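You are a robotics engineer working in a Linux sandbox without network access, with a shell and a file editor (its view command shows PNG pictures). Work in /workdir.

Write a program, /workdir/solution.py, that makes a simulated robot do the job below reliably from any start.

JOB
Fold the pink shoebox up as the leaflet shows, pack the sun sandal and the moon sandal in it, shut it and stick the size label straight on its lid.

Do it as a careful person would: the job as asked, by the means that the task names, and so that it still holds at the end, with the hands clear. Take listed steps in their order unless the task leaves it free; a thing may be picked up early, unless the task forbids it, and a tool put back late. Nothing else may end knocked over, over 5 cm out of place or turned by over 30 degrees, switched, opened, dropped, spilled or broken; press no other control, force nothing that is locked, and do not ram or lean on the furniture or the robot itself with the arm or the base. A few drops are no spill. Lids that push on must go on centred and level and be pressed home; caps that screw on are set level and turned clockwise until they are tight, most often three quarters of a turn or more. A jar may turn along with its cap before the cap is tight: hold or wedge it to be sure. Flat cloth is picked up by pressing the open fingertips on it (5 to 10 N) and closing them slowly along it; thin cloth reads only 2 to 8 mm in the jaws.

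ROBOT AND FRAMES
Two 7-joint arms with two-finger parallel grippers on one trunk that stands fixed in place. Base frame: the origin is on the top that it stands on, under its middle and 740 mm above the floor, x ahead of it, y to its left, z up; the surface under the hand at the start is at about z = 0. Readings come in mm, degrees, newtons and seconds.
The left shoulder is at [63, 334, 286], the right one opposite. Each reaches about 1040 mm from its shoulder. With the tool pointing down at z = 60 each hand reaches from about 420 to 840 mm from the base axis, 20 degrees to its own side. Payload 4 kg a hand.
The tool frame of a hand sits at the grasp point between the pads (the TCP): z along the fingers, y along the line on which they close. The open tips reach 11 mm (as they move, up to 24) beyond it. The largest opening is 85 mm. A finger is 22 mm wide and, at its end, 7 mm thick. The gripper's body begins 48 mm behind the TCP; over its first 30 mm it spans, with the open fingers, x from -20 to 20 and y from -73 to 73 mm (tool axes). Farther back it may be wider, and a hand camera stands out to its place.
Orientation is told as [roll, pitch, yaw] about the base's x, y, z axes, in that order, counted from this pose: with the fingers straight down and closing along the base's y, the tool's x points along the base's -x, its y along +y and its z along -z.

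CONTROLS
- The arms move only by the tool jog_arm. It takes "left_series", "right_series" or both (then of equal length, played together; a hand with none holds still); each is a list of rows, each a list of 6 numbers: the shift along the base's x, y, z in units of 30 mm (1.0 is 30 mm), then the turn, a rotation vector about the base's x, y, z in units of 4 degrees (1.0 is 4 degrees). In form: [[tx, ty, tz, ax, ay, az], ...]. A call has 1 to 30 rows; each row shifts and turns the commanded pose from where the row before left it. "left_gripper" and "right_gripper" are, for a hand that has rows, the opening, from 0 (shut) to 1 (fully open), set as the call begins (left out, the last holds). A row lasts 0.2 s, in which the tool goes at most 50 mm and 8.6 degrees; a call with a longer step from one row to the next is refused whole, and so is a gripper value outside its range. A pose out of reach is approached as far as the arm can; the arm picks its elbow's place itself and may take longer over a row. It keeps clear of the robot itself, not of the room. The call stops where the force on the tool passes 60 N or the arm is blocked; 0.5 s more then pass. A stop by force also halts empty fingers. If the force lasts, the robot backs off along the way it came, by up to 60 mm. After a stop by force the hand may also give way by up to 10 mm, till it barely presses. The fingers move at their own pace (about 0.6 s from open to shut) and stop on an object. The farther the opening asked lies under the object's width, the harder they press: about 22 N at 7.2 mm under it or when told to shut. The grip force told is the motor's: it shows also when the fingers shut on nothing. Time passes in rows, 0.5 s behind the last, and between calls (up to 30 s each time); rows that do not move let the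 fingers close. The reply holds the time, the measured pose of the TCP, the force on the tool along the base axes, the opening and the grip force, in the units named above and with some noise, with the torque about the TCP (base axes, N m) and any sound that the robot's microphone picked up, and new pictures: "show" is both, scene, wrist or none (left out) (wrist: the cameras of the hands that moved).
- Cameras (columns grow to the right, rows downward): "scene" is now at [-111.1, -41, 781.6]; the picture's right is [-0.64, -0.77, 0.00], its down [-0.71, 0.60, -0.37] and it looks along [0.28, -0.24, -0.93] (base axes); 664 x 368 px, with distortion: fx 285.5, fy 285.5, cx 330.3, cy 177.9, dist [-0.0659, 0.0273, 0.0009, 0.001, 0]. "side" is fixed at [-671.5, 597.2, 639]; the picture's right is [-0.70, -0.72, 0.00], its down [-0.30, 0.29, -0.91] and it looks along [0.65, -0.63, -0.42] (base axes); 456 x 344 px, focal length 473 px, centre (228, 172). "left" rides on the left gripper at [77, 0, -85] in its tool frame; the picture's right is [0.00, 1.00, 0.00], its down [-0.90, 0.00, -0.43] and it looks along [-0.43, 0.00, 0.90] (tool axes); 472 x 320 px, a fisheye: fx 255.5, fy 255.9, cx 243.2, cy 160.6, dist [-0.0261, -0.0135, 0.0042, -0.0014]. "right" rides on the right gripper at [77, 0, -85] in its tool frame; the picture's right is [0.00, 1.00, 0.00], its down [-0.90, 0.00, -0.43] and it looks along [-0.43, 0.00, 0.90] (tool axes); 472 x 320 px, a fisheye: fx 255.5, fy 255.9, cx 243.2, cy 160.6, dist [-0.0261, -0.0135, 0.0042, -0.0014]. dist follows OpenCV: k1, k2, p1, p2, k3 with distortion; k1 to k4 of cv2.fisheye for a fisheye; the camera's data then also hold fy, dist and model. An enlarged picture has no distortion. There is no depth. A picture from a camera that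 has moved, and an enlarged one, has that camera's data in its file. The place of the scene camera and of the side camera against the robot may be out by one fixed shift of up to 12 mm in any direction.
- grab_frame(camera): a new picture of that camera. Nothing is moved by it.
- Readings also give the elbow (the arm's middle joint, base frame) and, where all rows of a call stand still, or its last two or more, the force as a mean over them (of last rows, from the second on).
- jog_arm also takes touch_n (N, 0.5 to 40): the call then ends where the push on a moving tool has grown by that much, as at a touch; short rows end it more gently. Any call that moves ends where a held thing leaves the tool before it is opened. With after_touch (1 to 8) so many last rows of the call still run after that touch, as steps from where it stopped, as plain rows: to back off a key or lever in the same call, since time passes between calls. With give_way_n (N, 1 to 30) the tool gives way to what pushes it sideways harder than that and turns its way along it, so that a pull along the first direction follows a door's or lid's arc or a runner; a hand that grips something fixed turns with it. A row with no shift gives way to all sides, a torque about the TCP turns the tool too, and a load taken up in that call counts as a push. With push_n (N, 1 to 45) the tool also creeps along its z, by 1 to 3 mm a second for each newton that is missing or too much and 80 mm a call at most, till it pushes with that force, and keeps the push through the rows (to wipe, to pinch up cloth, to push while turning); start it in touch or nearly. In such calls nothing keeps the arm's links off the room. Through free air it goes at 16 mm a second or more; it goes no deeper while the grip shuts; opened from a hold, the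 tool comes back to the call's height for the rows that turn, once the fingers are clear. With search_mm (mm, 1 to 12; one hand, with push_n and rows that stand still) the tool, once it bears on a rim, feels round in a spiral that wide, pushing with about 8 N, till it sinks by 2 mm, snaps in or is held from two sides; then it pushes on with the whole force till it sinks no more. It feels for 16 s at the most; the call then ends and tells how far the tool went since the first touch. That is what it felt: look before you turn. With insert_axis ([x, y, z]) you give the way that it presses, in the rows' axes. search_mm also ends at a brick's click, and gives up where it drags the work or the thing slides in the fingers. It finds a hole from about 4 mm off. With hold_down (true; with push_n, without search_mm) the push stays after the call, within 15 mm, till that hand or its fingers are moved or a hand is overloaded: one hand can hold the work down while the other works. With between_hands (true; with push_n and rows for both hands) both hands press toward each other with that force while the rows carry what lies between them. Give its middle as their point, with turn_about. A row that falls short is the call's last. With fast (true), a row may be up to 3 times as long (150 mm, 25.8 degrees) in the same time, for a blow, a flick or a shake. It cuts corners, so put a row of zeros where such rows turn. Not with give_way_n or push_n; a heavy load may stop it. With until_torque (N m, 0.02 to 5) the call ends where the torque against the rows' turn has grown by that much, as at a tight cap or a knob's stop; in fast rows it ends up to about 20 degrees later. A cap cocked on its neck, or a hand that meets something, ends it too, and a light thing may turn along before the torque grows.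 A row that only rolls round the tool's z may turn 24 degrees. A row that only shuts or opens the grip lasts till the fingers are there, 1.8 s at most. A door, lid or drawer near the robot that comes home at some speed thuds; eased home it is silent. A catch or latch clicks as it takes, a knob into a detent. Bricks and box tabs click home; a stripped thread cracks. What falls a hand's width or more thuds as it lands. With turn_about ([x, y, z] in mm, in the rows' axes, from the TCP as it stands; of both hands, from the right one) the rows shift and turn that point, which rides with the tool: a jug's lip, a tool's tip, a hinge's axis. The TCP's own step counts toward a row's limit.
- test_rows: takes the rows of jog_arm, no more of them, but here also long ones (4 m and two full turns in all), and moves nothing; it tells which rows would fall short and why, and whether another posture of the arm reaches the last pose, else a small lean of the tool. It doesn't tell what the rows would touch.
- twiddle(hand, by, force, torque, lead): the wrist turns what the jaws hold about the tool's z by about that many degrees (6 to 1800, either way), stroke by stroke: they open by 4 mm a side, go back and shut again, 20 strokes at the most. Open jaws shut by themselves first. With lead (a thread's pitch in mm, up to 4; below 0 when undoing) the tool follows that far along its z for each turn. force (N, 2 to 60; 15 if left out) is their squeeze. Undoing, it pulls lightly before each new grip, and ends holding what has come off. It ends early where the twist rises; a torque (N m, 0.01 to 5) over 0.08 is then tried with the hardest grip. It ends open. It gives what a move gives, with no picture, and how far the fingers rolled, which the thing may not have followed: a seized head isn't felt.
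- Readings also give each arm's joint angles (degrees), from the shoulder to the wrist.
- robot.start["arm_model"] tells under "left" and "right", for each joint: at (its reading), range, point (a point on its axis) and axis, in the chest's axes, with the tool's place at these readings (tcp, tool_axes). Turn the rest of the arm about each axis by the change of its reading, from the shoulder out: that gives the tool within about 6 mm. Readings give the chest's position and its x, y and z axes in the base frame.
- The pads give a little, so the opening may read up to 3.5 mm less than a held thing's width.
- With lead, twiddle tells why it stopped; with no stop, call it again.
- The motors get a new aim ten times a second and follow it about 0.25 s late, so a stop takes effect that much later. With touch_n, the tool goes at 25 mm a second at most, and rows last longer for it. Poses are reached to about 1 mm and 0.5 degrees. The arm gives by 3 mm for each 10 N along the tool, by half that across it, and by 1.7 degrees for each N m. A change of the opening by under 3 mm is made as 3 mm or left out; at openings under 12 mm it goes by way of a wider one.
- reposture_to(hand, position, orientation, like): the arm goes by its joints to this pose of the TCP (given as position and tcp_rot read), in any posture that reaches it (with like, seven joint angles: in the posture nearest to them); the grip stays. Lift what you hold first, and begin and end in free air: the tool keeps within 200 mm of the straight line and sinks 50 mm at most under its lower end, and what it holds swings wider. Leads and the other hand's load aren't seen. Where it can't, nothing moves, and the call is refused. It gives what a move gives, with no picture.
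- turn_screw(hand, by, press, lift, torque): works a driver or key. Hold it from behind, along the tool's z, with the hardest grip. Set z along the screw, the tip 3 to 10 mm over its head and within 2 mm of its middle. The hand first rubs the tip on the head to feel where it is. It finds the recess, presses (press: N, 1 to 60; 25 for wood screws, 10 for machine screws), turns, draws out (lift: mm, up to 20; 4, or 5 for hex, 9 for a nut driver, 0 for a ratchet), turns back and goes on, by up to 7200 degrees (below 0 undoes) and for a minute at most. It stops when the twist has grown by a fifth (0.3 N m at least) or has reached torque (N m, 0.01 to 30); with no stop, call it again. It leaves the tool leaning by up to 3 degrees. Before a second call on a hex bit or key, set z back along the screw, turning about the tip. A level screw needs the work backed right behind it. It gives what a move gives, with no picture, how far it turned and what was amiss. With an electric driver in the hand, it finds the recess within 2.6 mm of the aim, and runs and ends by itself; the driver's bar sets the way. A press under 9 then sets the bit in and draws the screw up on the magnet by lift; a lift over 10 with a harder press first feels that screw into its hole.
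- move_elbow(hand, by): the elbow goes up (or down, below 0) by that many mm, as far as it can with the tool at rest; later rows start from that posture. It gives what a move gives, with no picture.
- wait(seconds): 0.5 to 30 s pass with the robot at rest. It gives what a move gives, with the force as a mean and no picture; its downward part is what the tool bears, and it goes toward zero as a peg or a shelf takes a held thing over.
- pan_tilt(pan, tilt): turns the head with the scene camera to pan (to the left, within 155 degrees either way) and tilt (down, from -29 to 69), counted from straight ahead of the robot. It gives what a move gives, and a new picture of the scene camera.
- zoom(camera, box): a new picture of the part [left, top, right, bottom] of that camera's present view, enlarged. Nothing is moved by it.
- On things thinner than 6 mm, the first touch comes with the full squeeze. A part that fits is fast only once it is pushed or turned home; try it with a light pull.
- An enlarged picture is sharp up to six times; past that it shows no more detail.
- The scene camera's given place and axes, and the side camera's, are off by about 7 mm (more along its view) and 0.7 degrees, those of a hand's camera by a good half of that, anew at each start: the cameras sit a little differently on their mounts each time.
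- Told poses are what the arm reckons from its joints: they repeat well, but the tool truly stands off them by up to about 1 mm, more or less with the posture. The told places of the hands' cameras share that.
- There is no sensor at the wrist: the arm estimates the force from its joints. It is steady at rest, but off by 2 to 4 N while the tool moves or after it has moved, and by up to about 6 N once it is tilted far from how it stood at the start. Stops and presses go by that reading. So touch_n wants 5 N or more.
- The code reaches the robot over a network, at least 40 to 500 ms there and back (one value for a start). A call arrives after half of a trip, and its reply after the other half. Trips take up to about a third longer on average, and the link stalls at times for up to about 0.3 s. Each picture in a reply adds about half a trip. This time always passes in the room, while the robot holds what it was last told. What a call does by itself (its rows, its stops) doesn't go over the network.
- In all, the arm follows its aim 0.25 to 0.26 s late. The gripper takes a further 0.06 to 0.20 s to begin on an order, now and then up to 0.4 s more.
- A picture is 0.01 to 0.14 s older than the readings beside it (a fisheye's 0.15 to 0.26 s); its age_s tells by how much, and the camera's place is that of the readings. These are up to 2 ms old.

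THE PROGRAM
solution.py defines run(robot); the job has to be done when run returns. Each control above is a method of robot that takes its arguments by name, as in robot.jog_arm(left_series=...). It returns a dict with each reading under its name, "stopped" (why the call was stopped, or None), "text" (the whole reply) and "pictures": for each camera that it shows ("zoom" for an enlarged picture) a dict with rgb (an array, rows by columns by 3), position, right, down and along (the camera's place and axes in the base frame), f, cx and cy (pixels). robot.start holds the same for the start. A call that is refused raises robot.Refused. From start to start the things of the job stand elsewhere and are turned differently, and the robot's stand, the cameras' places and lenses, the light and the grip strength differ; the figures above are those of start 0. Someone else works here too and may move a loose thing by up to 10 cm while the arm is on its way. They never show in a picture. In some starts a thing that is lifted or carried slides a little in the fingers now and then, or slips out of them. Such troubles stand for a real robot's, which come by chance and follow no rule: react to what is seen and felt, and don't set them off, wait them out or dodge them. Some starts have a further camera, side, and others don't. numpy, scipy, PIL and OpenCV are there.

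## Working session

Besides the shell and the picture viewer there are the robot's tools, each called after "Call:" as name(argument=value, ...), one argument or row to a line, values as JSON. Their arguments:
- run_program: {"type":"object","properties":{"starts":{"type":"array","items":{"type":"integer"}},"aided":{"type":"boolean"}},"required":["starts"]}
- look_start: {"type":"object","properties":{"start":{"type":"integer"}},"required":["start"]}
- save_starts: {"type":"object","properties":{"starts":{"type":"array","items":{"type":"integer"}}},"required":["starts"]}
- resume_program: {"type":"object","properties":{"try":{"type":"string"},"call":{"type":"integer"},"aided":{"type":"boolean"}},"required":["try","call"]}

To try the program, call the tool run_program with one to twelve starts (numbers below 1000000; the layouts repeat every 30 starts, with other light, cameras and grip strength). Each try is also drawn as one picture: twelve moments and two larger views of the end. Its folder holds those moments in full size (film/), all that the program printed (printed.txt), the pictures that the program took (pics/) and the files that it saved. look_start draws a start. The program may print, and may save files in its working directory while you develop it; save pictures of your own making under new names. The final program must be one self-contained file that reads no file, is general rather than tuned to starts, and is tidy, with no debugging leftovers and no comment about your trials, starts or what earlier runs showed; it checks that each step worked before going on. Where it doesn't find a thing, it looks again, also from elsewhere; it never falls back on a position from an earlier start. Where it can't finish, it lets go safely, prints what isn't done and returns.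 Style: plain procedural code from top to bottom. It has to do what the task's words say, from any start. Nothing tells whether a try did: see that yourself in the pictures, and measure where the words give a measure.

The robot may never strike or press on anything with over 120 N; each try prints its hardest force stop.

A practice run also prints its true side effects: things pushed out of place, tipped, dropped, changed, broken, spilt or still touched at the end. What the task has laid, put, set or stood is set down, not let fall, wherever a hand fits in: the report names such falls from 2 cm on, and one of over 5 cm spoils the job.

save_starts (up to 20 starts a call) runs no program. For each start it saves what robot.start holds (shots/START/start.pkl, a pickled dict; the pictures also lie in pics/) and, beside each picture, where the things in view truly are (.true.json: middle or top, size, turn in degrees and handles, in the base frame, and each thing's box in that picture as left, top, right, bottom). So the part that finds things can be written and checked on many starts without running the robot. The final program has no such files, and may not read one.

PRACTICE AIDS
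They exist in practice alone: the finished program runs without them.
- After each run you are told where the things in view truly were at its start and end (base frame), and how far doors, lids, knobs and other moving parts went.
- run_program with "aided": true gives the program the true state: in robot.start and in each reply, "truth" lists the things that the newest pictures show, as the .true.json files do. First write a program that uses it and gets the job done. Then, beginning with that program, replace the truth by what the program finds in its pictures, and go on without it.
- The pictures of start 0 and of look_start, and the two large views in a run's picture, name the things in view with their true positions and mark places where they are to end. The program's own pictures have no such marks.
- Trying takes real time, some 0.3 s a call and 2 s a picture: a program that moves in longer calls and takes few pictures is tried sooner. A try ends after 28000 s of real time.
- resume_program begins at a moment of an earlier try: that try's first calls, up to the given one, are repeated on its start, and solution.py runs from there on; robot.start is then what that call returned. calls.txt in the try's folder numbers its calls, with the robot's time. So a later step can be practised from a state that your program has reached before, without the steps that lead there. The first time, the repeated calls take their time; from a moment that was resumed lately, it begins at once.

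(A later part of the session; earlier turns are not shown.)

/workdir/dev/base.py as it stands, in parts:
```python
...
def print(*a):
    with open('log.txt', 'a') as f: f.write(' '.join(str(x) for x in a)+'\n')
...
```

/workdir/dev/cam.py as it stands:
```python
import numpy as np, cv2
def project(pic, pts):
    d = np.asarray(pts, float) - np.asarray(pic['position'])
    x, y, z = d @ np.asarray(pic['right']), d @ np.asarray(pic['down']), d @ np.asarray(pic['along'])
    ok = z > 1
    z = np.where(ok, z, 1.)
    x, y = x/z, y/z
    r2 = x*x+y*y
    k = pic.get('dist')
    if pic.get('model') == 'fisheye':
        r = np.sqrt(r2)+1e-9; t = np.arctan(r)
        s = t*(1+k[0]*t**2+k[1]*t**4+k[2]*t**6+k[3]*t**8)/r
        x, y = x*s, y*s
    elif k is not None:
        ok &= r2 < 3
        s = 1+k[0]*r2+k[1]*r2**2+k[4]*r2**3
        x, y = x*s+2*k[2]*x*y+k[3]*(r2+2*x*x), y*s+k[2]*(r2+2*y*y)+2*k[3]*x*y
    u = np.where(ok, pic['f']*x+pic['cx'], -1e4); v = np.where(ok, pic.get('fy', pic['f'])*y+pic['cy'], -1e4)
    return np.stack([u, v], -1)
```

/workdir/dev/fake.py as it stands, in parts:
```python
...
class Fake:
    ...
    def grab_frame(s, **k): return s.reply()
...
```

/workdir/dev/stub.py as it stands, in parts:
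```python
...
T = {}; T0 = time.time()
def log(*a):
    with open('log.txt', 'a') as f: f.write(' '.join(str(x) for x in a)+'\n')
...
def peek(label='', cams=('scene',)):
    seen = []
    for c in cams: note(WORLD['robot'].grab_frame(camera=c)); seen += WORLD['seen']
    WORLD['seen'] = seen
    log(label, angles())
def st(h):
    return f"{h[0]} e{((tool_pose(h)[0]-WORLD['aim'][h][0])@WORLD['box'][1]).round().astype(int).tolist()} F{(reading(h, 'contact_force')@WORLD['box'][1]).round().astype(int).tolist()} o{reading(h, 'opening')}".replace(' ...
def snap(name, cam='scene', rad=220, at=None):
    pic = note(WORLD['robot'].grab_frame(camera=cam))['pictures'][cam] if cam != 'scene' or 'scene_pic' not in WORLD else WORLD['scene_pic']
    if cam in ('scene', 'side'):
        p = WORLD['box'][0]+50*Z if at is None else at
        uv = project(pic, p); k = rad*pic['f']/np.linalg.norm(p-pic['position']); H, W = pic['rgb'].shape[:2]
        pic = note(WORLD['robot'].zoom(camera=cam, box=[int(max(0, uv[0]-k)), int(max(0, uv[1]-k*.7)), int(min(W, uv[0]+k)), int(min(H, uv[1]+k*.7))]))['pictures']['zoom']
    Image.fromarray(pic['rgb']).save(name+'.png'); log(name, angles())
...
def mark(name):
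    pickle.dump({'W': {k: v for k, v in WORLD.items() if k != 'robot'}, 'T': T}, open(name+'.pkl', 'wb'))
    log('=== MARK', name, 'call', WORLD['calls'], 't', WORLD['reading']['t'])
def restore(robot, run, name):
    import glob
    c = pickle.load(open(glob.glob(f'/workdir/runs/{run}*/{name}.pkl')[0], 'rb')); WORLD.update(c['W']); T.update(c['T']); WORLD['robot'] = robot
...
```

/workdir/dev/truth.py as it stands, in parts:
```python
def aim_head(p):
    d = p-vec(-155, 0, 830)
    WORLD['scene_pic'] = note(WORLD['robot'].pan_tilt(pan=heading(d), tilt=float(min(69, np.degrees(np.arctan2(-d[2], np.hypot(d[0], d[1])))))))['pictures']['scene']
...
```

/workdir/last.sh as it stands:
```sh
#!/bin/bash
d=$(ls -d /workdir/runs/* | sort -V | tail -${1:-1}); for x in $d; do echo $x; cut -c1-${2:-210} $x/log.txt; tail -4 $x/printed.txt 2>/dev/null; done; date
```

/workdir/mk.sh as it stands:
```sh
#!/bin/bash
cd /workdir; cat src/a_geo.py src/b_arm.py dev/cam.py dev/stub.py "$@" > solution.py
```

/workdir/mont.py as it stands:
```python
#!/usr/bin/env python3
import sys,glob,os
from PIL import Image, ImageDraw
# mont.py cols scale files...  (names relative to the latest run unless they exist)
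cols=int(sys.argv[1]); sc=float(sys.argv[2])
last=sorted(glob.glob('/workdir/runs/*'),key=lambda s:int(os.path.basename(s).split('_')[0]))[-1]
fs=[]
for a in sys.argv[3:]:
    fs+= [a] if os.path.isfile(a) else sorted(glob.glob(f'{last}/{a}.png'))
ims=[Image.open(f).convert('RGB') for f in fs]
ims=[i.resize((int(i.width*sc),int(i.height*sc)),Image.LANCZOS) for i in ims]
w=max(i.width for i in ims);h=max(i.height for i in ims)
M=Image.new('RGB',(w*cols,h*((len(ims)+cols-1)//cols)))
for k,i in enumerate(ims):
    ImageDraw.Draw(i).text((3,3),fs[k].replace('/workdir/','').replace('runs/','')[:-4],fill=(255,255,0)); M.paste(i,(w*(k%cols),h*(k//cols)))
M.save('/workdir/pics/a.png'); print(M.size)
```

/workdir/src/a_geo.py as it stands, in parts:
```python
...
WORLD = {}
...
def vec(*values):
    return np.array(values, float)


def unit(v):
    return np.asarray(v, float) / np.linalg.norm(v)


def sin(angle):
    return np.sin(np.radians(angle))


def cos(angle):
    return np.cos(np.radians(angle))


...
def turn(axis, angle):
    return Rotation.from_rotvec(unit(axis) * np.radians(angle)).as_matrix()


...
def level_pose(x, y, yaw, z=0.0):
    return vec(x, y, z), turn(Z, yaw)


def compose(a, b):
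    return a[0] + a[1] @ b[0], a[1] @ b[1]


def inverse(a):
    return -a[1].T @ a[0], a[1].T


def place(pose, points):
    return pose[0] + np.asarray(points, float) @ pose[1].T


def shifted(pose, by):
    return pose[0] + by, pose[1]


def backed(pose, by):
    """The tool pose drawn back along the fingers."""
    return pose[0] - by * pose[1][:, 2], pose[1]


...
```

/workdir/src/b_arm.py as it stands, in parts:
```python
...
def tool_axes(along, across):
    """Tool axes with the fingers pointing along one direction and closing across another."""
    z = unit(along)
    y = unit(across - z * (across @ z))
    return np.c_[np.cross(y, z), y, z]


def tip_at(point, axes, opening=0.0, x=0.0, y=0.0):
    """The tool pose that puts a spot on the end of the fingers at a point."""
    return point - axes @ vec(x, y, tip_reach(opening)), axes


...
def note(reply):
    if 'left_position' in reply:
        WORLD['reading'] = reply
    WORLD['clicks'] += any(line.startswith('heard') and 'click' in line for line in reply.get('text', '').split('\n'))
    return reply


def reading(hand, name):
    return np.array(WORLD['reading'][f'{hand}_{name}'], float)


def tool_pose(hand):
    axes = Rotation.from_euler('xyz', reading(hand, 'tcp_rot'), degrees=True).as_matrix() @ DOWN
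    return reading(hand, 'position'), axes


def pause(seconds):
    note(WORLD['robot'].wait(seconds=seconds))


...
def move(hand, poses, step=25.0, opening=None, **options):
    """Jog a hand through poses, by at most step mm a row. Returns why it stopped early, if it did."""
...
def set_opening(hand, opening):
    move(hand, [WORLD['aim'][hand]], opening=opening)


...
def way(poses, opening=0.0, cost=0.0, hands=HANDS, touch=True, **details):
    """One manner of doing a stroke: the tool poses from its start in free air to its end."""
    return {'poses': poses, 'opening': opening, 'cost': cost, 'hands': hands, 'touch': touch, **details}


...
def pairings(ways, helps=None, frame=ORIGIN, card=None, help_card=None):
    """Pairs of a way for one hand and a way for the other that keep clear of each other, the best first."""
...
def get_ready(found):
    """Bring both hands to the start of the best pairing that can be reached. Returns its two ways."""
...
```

View /workdir/pics/a.png

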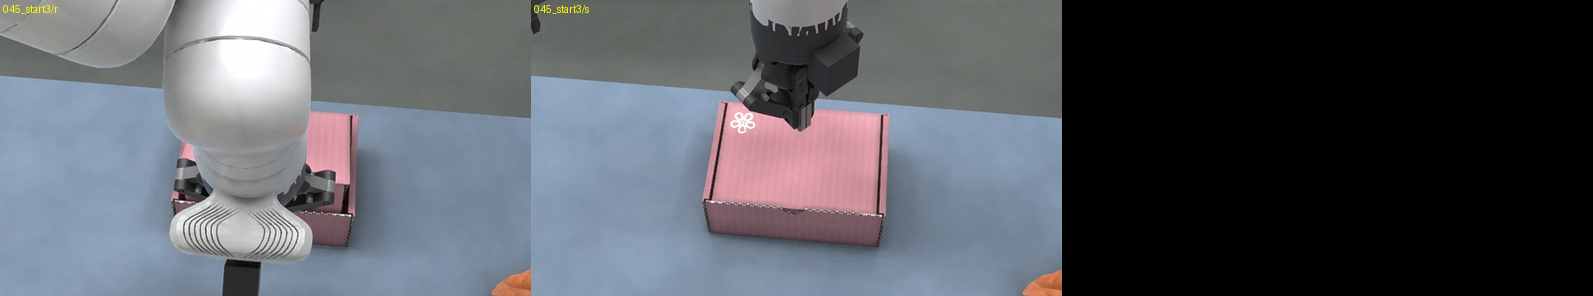

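```bash
cd /workdir
cat > dev/e1.py <<'E'
def run(robot):
    try: main(robot)
    except Exception: log(traceback.format_exc()[-400:])
def close(cam, name, p, rad=22):
    pic = note(WORLD['robot'].grab_frame(camera=cam))['pictures'][cam]
    uv = project(pic, p); k = rad*pic['f']/np.linalg.norm(p-pic['position']); H, W = pic['rgb'].shape[:2]
    pic = note(WORLD['robot'].zoom(camera=cam, box=[int(max(0, uv[0]-k)), int(max(0, uv[1]-k*.7)), int(min(W, uv[0]+k)), int(min(H, uv[1]+k*.7))]))['pictures']['zoom']
    Image.fromarray(pic['rgb']).save(name+'.png')
def cam_at(p, eye, spin=1):
    al = unit(p-eye); r = unit(np.cross(al, Z))*spin if abs(al[2]) < 0.99 else X*spin
    C = np.c_[r, np.cross(al, r), al]; M = np.c_[vec(0, 1, 0), unit(vec(-.9, 0, -.43)), unit(vec(-.43, 0, .9))]
    ax = C @ M.T
    return eye-ax@vec(77, 0, -85), ax
def main(robot):
    restore(robot, '045_start3', 'l')
    lab = level_pose(299, 723, 101, 75); del WORLD['solids']['feeder']
    ways = []
    for spin, el, az in itertools.product((1, -1), (40,), (0, 15, -15, 30, -30)):
        ax = tool_axes(cos(el)*Y-sin(el)*Z, spin*Z) @ turn(Y, az)
        g = compose(lab, tip_at(vec(0, -33, 0), ax)); up = shifted(g, 70*Z)
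        ways.append(way([backed(shifted(g, -lab[1][:, 1]*25), 50), shifted(g, -lab[1][:, 1]*25), g, up], 40, abs(az)/3, tag=(spin, el, az)))
    w, _ = get_ready(pairings(ways)); h, ps = w['hand'], w['poses']
    def say(n):
        close(h, 'a'+n, place(tool_pose(h), (0, 0, 50)), 90); t = T['size label']; log(n, st(h), place(inverse(lab), t['centre']), t['yaw'], t['tilt'], t['size'], t['foot_top_z'])
    aim_head(lab[0])
    move(h, ps[:3], 10, opening=40); say('0')
    set_opening(h, 0); pause(0.5); say('1')
    move(h, [shifted(ps[2], 15*Z)], 3); say('2')
    move(h, ps[3:], 5); say('3')
    move(h, [shifted(ps[3], 70*Z)], 10); say('4'); snap('a5', at=tool_pose(h)[0], rad=120); mark('m')
E
./mk.sh dev/truth.py src/d_fold.py src/e_pack.py dev/e1.py
python3 - <<'E'
import pickle,sys; sys.path.insert(0,'dev')
from PIL import Image
import glob
print(glob.glob('pics/*'), glob.glob('runs/00[3-5]*/*.png'))
E
```

```text
['pics/m0.png', 'pics/a.png', 'pics/m12.png', 'pics/b.png', 'pics/m24.png'] ['runs/005_start4/c.png', 'runs/005_start4/d.png', 'runs/005_start4/film.png', 'runs/005_start4/b.png', 'runs/003_start4/leaf2.png', 'runs/003_start4/leaf.png', 'runs/003_start4/leaf1.png', 'runs/003_start4/label.png', 'runs/003_start4/blank.png', 'runs/003_start4/leaf3.png', 'runs/003_start4/sandals.png', 'runs/003_start4/film.png', 'runs/003_start4/side.png', 'runs/004_start4/a.png', 'runs/004_start4/c.png', 'runs/004_start4/film.png', 'runs/004_start4/b.png']
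```

Call:
resume_program(
  try="045_start3",
  call=394,
  aided=true,
)

```text
start 3: the program ran to its end; ended at 814 s after 21 calls; force stops 0; side effects: tb label feed tipped; tb label is still touched; tb label does not stay where it was left; picture: runs/046_start3/film.png
truly, at the start (base frame, mm): pink shoebox middle [306.0, 490.0, 1.0], turned 173.0 degrees; sun sandal middle [332.0, 55.0, 14.0], turned -19.0 degrees; pink shoebox inside top [305.0, 486.0, 2.0], turned 173.0 degrees; moon sandal middle [38.0, 145.0, 14.0], turned -13.0 degrees; size label middle [299.0, 723.0, 75.0], turned 101.0 degrees; label feeder middle [263.0, 716.0, 38.0], turned 101.0 degrees; pink shoebox right front ear middle [206.0, 596.0, 1.0], turned to -0.0 degrees (shut 90.0, open 0.0); pink shoebox right wall top middle [148.0, 510.0, 1.0], turned to 0.0 degrees (shut 90.0, open 0.0); pink shoebox right outer wall middle [185.0, 506.0, 1.0], turned to -0.0 degrees (shut 90.0, open 0.0); pink shoebox right inner wall middle [113.0, 515.0, 1.0], turned to 0.0 degrees (shut 90.0, open 0.0); pink shoebox front wall middle [318.0, 583.0, 1.0], turned to 0.0 degrees (shut 90.0, open 0.0); pink shoebox tuck flap middle [271.0, 216.0, 1.0], turned to -0.0 degrees (shut 90.0, open 0.0); pink shoebox left lid wing middle [387.0, 290.0, 1.0], turned to 0.0 degrees (shut 90.0, open 0.0); pink shoebox right back ear middle [182.0, 413.0, 1.0], turned to 0.0 degrees (shut 90.0, open 0.0); pink shoebox lid middle [282.0, 304.0, 1.0], turned to 0.0 degrees (shut 90.0, open 0.0); pink shoebox left front ear middle [430.0, 567.0, 1.0], turned to -0.0 degrees (shut 90.0, open 0.0)
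truly, at the end (base frame, mm): size label middle [311.0, 721.0, 181.0], turned 104.0 degrees; label feeder middle [321.0, 719.0, 130.0], turned 104.0 degrees; pink shoebox right wall top middle [367.0, -33.0, 69.0], turned to 91.1 degrees (shut 90.0, open 0.0); pink shoebox lid middle [367.0, 53.0, 67.0], turned to 91.4 degrees (shut 90.0, open 0.0); pink shoebox right lid wing middle [367.0, -25.0, 41.0], turned to 95.7 degrees (shut 90.0, open 0.0); pink shoebox right inner wall middle [367.0, -31.0, 35.0], turned to 88.3 degrees (shut 90.0, open 0.0); pink shoebox right outer wall middle [367.0, -36.0, 35.0], turned to 89.6 degrees (shut 90.0, open 0.0); pink shoebox back wall middle [427.0, 53.0, 35.0], turned to 90.6 degrees (shut 90.0, open 0.0); pink shoebox left wall top middle [367.0, 139.0, 69.0], turned to 93.0 degrees (shut 90.0, open 0.0); pink shoebox front wall middle [307.0, 53.0, 35.0], turned to 89.3 degrees (shut 90.0, open 0.0); pink shoebox tuck flap middle [309.0, 53.0, 34.0], turned to 88.2 degrees (shut 90.0, open 0.0); pink shoebox left inner wall middle [367.0, 136.0, 35.0], turned to 86.4 degrees (shut 90.0, open 0.0); pink shoebox left outer wall middle [367.0, 141.0, 35.0], turned to 89.6 degrees (shut 90.0, open 0.0)
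truly, parts that move: pink shoebox right front ear turns from 90 (shut) to 0 (open) degrees: -0 at the start, -0 to -0 on the way, -0 at the end; pink shoebox right wall top turns from 90 (shut) to 0 (open) degrees: 0 at the start, 0 to 91.2 on the way, 91.1 at the end; pink shoebox right outer wall turns from 90 (shut) to 0 (open) degrees: -0 at the start, -0 to 89.6 on the way, 89.6 at the end; pink shoebox right inner wall turns from 90 (shut) to 0 (open) degrees: 0 at the start, 0 to 88.3 on the way, 88.3 at the end; pink shoebox front wall turns from 90 (shut) to 0 (open) degrees: 0 at the start, 0 to 89.5 on the way, 89.3 at the end; pink shoebox tuck flap turns from 90 (shut) to 0 (open) degrees: -0 at the start, -0 to 113.5 on the way, 88.2 at the end; pink shoebox left lid wing turns from 90 (shut) to 0 (open) degrees: 0 at the start, 0 to 95.2 on the way, 95.1 at the end; pink shoebox right back ear turns from 90 (shut) to 0 (open) degrees: 0 at the start, 0 to 0 on the way, 0 at the end
```

```bash
cd /workdir && ./last.sh;  ./mont.py 3 0.8 'a?'
```

```text
/workdir/runs/046_start3
  ready 6 [('left', 17, 71, (1, 40, -30)), ('right', 4, 0, None)] dq 1.0 real 63
0 l e[0,0,1] F[-1,-2,0] o40.0 [0. 0. 0.] 101.0 0 [92.0, 92.0, 0.0] [74.0, 76.0]
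1 l e[0,1,10] F[2,-3,21] o2.4 [0.4 2.  8. ] 101.0 0 [92.0, 92.0, 0.0] [74.0, 92.0]
2 l e[1,-2,-1] F[0,-5,-5] o0.4 [ 0.6  2.9 10. ] 101.0 0 [92.0, 92.0, 0.0] [74.0, 96.0]
3 l e[2,0,-4] F[0,-6,-20] o0.8 [-1.9 -4.7 45. ] 101.0 37 [92.0, 92.0, 0.0] [90.0, 149.0]
4 l e[1,1,-1] F[0,-1,-23] o2.4 [ -3.5 -12.6 106. ] 104.0 56 [92.0, 92.0, 0.0] [139.0, 223.0]
a5 #415 t813 box[367,53,1]y-90t0 front=89 back=91 lid=91 tuck=88 fe+?90 be+?90 o+=90 r+=91 i+?88 w+=96 fe-?90 be-?90 o-=90 r-=93 i-=86 w-?95
=== MARK m call 415 t 812.7
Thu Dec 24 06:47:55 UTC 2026
(1593, 754)
```

View /workdir/pics/a.png

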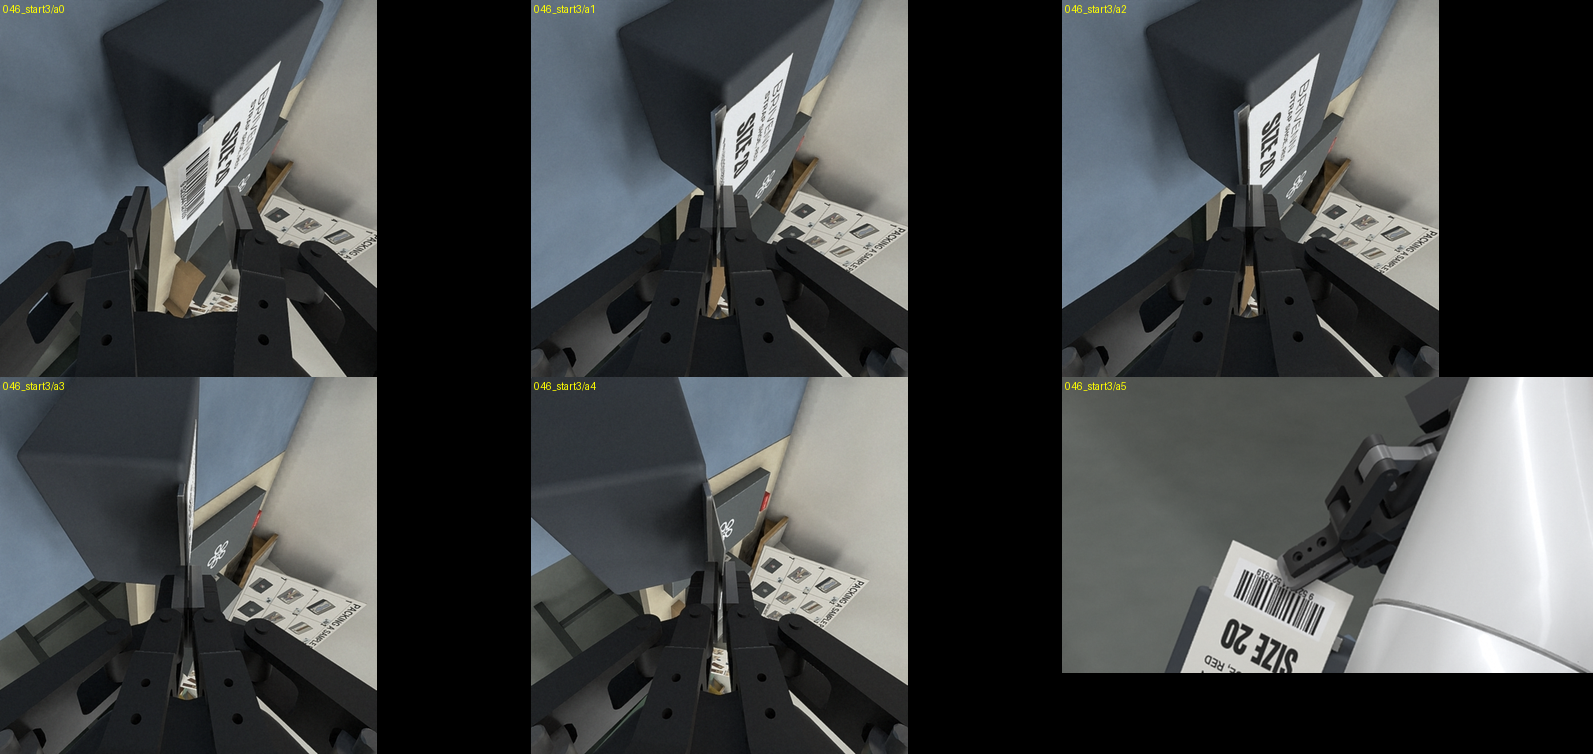

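```bash
cd /workdir && python3 - <<'E'
s=open('dev/e1.py').read()
a=s.index("def main")
s=s[:a]+'''def main(robot):
    restore(robot, '045_start3', 'l')
    lab = level_pose(299, 723, 101, 75); del WORLD['solids']['feeder']
    ways = []
    for spin, el, az in itertools.product((1, -1), (50,), (0, 15, -15, 30, -30)):
        ax = tool_axes(cos(el)*Y-sin(el)*Z, spin*Z) @ turn(Y, az)
        g = compose(lab, tip_at(vec(0, -16, 0)+17*vec(0, -cos(el), sin(el)), ax))
        u = compose(lab, tip_at(vec(0, -30, 3), ax, 30))
        ways.append(way([backed(shifted(u, -lab[1][:, 1]*25), 50), shifted(u, -lab[1][:, 1]*25), u, g, shifted(g, lab[1]@(0, 70, 70))], 30, abs(az)/3, tag=(spin, el, az)))
    w, _ = get_ready(pairings(ways)); h, ps = w['hand'], w['poses']
    def say(n, pic=True):
        if pic: close(h, 'a'+n, place(tool_pose(h), (0, 0, 50)), 70)
        else: peek('', (h,))
        t = T['size label']; log(n, st(h), (reading(h, 'contact_force')@lab[1]).round(), place(inverse(lab), t['centre']), t['yaw'], t['tilt'], t['foot_top_z'], T['label feeder']['centre'], T['label feeder']['tilt'])
    move(h, ps[:3], 10, opening=30); say('0')
    move(h, ps[3:4], 3); set_opening(h, 0); pause(0.5); say('1')
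    for i, d in enumerate((8, 16, 24, 32, 42, 52, 62, 75)):
        move(h, [shifted(ps[3], lab[1]@(0, d, d*0.85))], 3); say(str(2+i), i % 2 == 0)
    move(h, [shifted(WORLD['aim'][h], 70*Z)], 10); say('x'); snap('ay', 'side', at=tool_pose(h)[0], rad=120); mark('m')
'''
open('dev/e1.py','w').write(s)
E
./mk.sh dev/truth.py src/d_fold.py src/e_pack.py dev/e1.py
```

```text
(no output)
```

Call:
resume_program(
  try="045_start3",
  call=394,
  aided=true,
)

```text
start 3: the program ran to its end; ended at 823 s after 36 calls; force stops 0; side effects: none; picture: runs/047_start3/film.png
truly, at the start (base frame, mm): pink shoebox middle [306.0, 490.0, 1.0], turned 173.0 degrees; sun sandal middle [332.0, 55.0, 14.0], turned -19.0 degrees; pink shoebox inside top [305.0, 486.0, 2.0], turned 173.0 degrees; moon sandal middle [38.0, 145.0, 14.0], turned -13.0 degrees; size label middle [299.0, 723.0, 75.0], turned 101.0 degrees; label feeder middle [263.0, 716.0, 38.0], turned 101.0 degrees; pink shoebox right front ear middle [206.0, 596.0, 1.0], turned to -0.0 degrees (shut 90.0, open 0.0); pink shoebox right wall top middle [148.0, 510.0, 1.0], turned to 0.0 degrees (shut 90.0, open 0.0); pink shoebox right outer wall middle [185.0, 506.0, 1.0], turned to -0.0 degrees (shut 90.0, open 0.0); pink shoebox right inner wall middle [113.0, 515.0, 1.0], turned to 0.0 degrees (shut 90.0, open 0.0); pink shoebox front wall middle [318.0, 583.0, 1.0], turned to 0.0 degrees (shut 90.0, open 0.0); pink shoebox tuck flap middle [271.0, 216.0, 1.0], turned to -0.0 degrees (shut 90.0, open 0.0); pink shoebox left lid wing middle [387.0, 290.0, 1.0], turned to 0.0 degrees (shut 90.0, open 0.0); pink shoebox right back ear middle [182.0, 413.0, 1.0], turned to 0.0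 degrees (shut 90.0, open 0.0); pink shoebox lid middle [282.0, 304.0, 1.0], turned to 0.0 degrees (shut 90.0, open 0.0); pink shoebox left front ear middle [430.0, 567.0, 1.0], turned to -0.0 degrees (shut 90.0, open 0.0)
truly, at the end (base frame, mm): size label middle [233.0, 704.0, 185.0], turned 104.0 degrees; label feeder middle [240.0, 700.0, 132.0], turned 104.0 degrees; pink shoebox right wall top middle [367.0, -33.0, 69.0], turned to 91.1 degrees (shut 90.0, open 0.0); pink shoebox lid middle [367.0, 53.0, 67.0], turned to 91.4 degrees (shut 90.0, open 0.0); pink shoebox right inner wall middle [367.0, -31.0, 35.0], turned to 88.3 degrees (shut 90.0, open 0.0); pink shoebox right outer wall middle [367.0, -36.0, 35.0], turned to 89.6 degrees (shut 90.0, open 0.0); pink shoebox back wall middle [427.0, 53.0, 35.0], turned to 90.6 degrees (shut 90.0, open 0.0); pink shoebox left wall top middle [367.0, 139.0, 69.0], turned to 93.0 degrees (shut 90.0, open 0.0); pink shoebox front wall middle [307.0, 53.0, 35.0], turned to 89.3 degrees (shut 90.0, open 0.0); pink shoebox left inner wall middle [367.0, 136.0, 35.0], turned to 86.4 degrees (shut 90.0, open 0.0); pink shoebox left outer wall middle [367.0, 141.0, 35.0], turned to 89.6 degrees (shut 90.0, open 0.0); sample box lid middle [47.0, 1025.0, 16.0], turned 180.0 degrees
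truly, parts that move: pink shoebox right front ear turns from 90 (shut) to 0 (open) degrees: -0 at the start, -0 to -0 on the way, -0 at the end; pink shoebox right wall top turns from 90 (shut) to 0 (open) degrees: 0 at the start, 0 to 91.1 on the way, 91.1 at the end; pink shoebox right outer wall turns from 90 (shut) to 0 (open) degrees: -0 at the start, -0 to 89.6 on the way, 89.6 at the end; pink shoebox right inner wall turns from 90 (shut) to 0 (open) degrees: 0 at the start, 0 to 88.3 on the way, 88.3 at the end; pink shoebox front wall turns from 90 (shut) to 0 (open) degrees: 0 at the start, 0 to 89.3 on the way, 89.3 at the end; pink shoebox tuck flap turns from 90 (shut) to 0 (open) degrees: -0 at the start, -0 to 88.2 on the way, 88.2 at the end; pink shoebox left lid wing turns from 90 (shut) to 0 (open) degrees: 0 at the start, 0 to 95.1 on the way, 95.1 at the end; pink shoebox right back ear turns from 90 (shut) to 0 (open) degrees: 0 at the start, 0 to 0 on the way, 0 at the end
```

```bash
cd /workdir && ./last.sh | grep -v '^ #';  ./mont.py 5 0.7 'a?' runs/003_start4/leaf3.png
```

```text
/workdir/runs/047_start3
  ready 6 [('left', 12, 93, (1, 50, -15)), ('right', 4, 0, None)] dq 0.0 real 7
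0 l e[0,0,1] F[0,-2,-1] o30.0 [ 0.  1. -1.] [0. 0. 0.] 101.0 0 [74.0, 76.0] [263.0, 716.0, 38.0] 0
1 l e[0,3,4] F[0,2,6] o0.4 [-0. -2.  6.] [ 0.  0. 12.] 101.0 0 [74.0, 99.0] [263.0, 716.0, 38.0] 0
2 l e[1,7,-1] F[-3,9,-4] o1.2 [ 1. -9. -4.] [-2.   0.4 13. ] 100.0 0 [74.0, 101.0] [262.0, 715.0, 38.0] 0
3 l e[1,8,0] F[-2,11,0] o1.6 [ -0. -11.  -0.] [-1.8  6.5 19. ] 100.0 4 [78.0, 109.0] [259.0, 714.0, 41.0] 4
4 l e[1,9,2] F[-1,12,0] o1.2 [ -1. -12.   0.] [-2.2 14.7 24. ] 100.0 8 [82.0, 117.0] [255.0, 713.0, 46.0] 8
5 l e[1,8,3] F[0,12,3] o0.8 [ -2. -12.   3.] [-1.7 22.7 30. ] 100.0 14 [85.0, 126.0] [250.0, 712.0, 51.0] 14
6 l e[1,7,3] F[-1,11,6] o0.8 [ -2. -11.   6.] [-1.6 33.9 36. ] 100.0 20 [88.0, 134.0] [244.0, 711.0, 56.0] 20
7 l e[1,4,3] F[1,8,4] o0.8 [-2. -7.  4.] [-1.2 46.1 41. ] 100.0 27 [90.0, 142.0] [238.0, 710.0, 60.0] 27
8 l e[1,2,0] F[-2,2,1] o0.8 [ 2. -3.  1.] [-0.9 58.2 44. ] 100.0 33 [90.0, 148.0] [231.0, 709.0, 64.0] 33
9 l e[1,-2,-5] F[0,-4,-16] o0.8 [  1.   4. -16.] [-1.  73.5 47. ] 100.0 41 [90.0, 155.0] [223.0, 708.0, 67.0] 41
x l e[1,1,-1] F[0,-1,-21] o3.2 [  0.   1. -21.] [ -5.9  69.4 111. ] 104.0 51 [145.0, 227.0] [238.0, 699.0, 134.0] 51
ay #430 t822 
=== MARK m call 430 t 821.6
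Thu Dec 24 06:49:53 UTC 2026
(2320, 660)
```

View /workdir/pics/a.png

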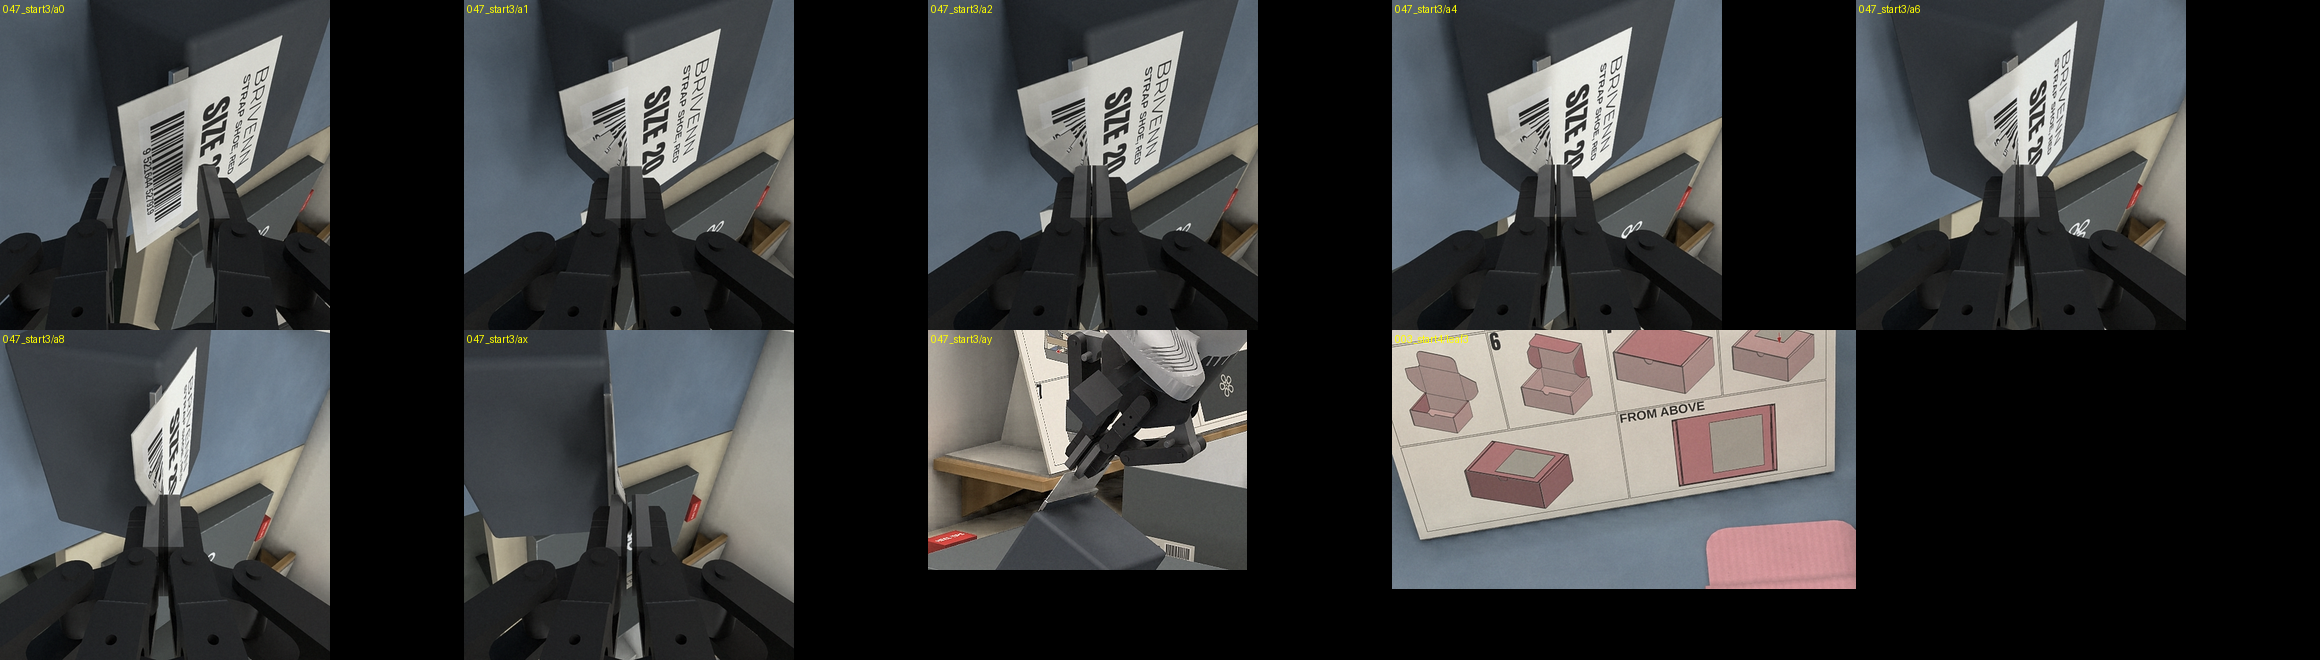

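```bash
cd /workdir && ls && wc -l src/*.py dev/*.py
```

```text
dev
last.sh
mk.sh
mont.py
pics
runs
shots
solution.py
src
start0
summ.py
  180 src/a_geo.py
  379 src/b_arm.py
  370 src/d_fold.py
   42 src/e_pack.py
  100 dev/base.py
   19 dev/cam.py
   32 dev/e1.py
   26 dev/e2.py
   48 dev/fake.py
   49 dev/kin.py
   30 dev/maps.py
   80 dev/stub.py
   59 dev/truth.py
 1414 total
```

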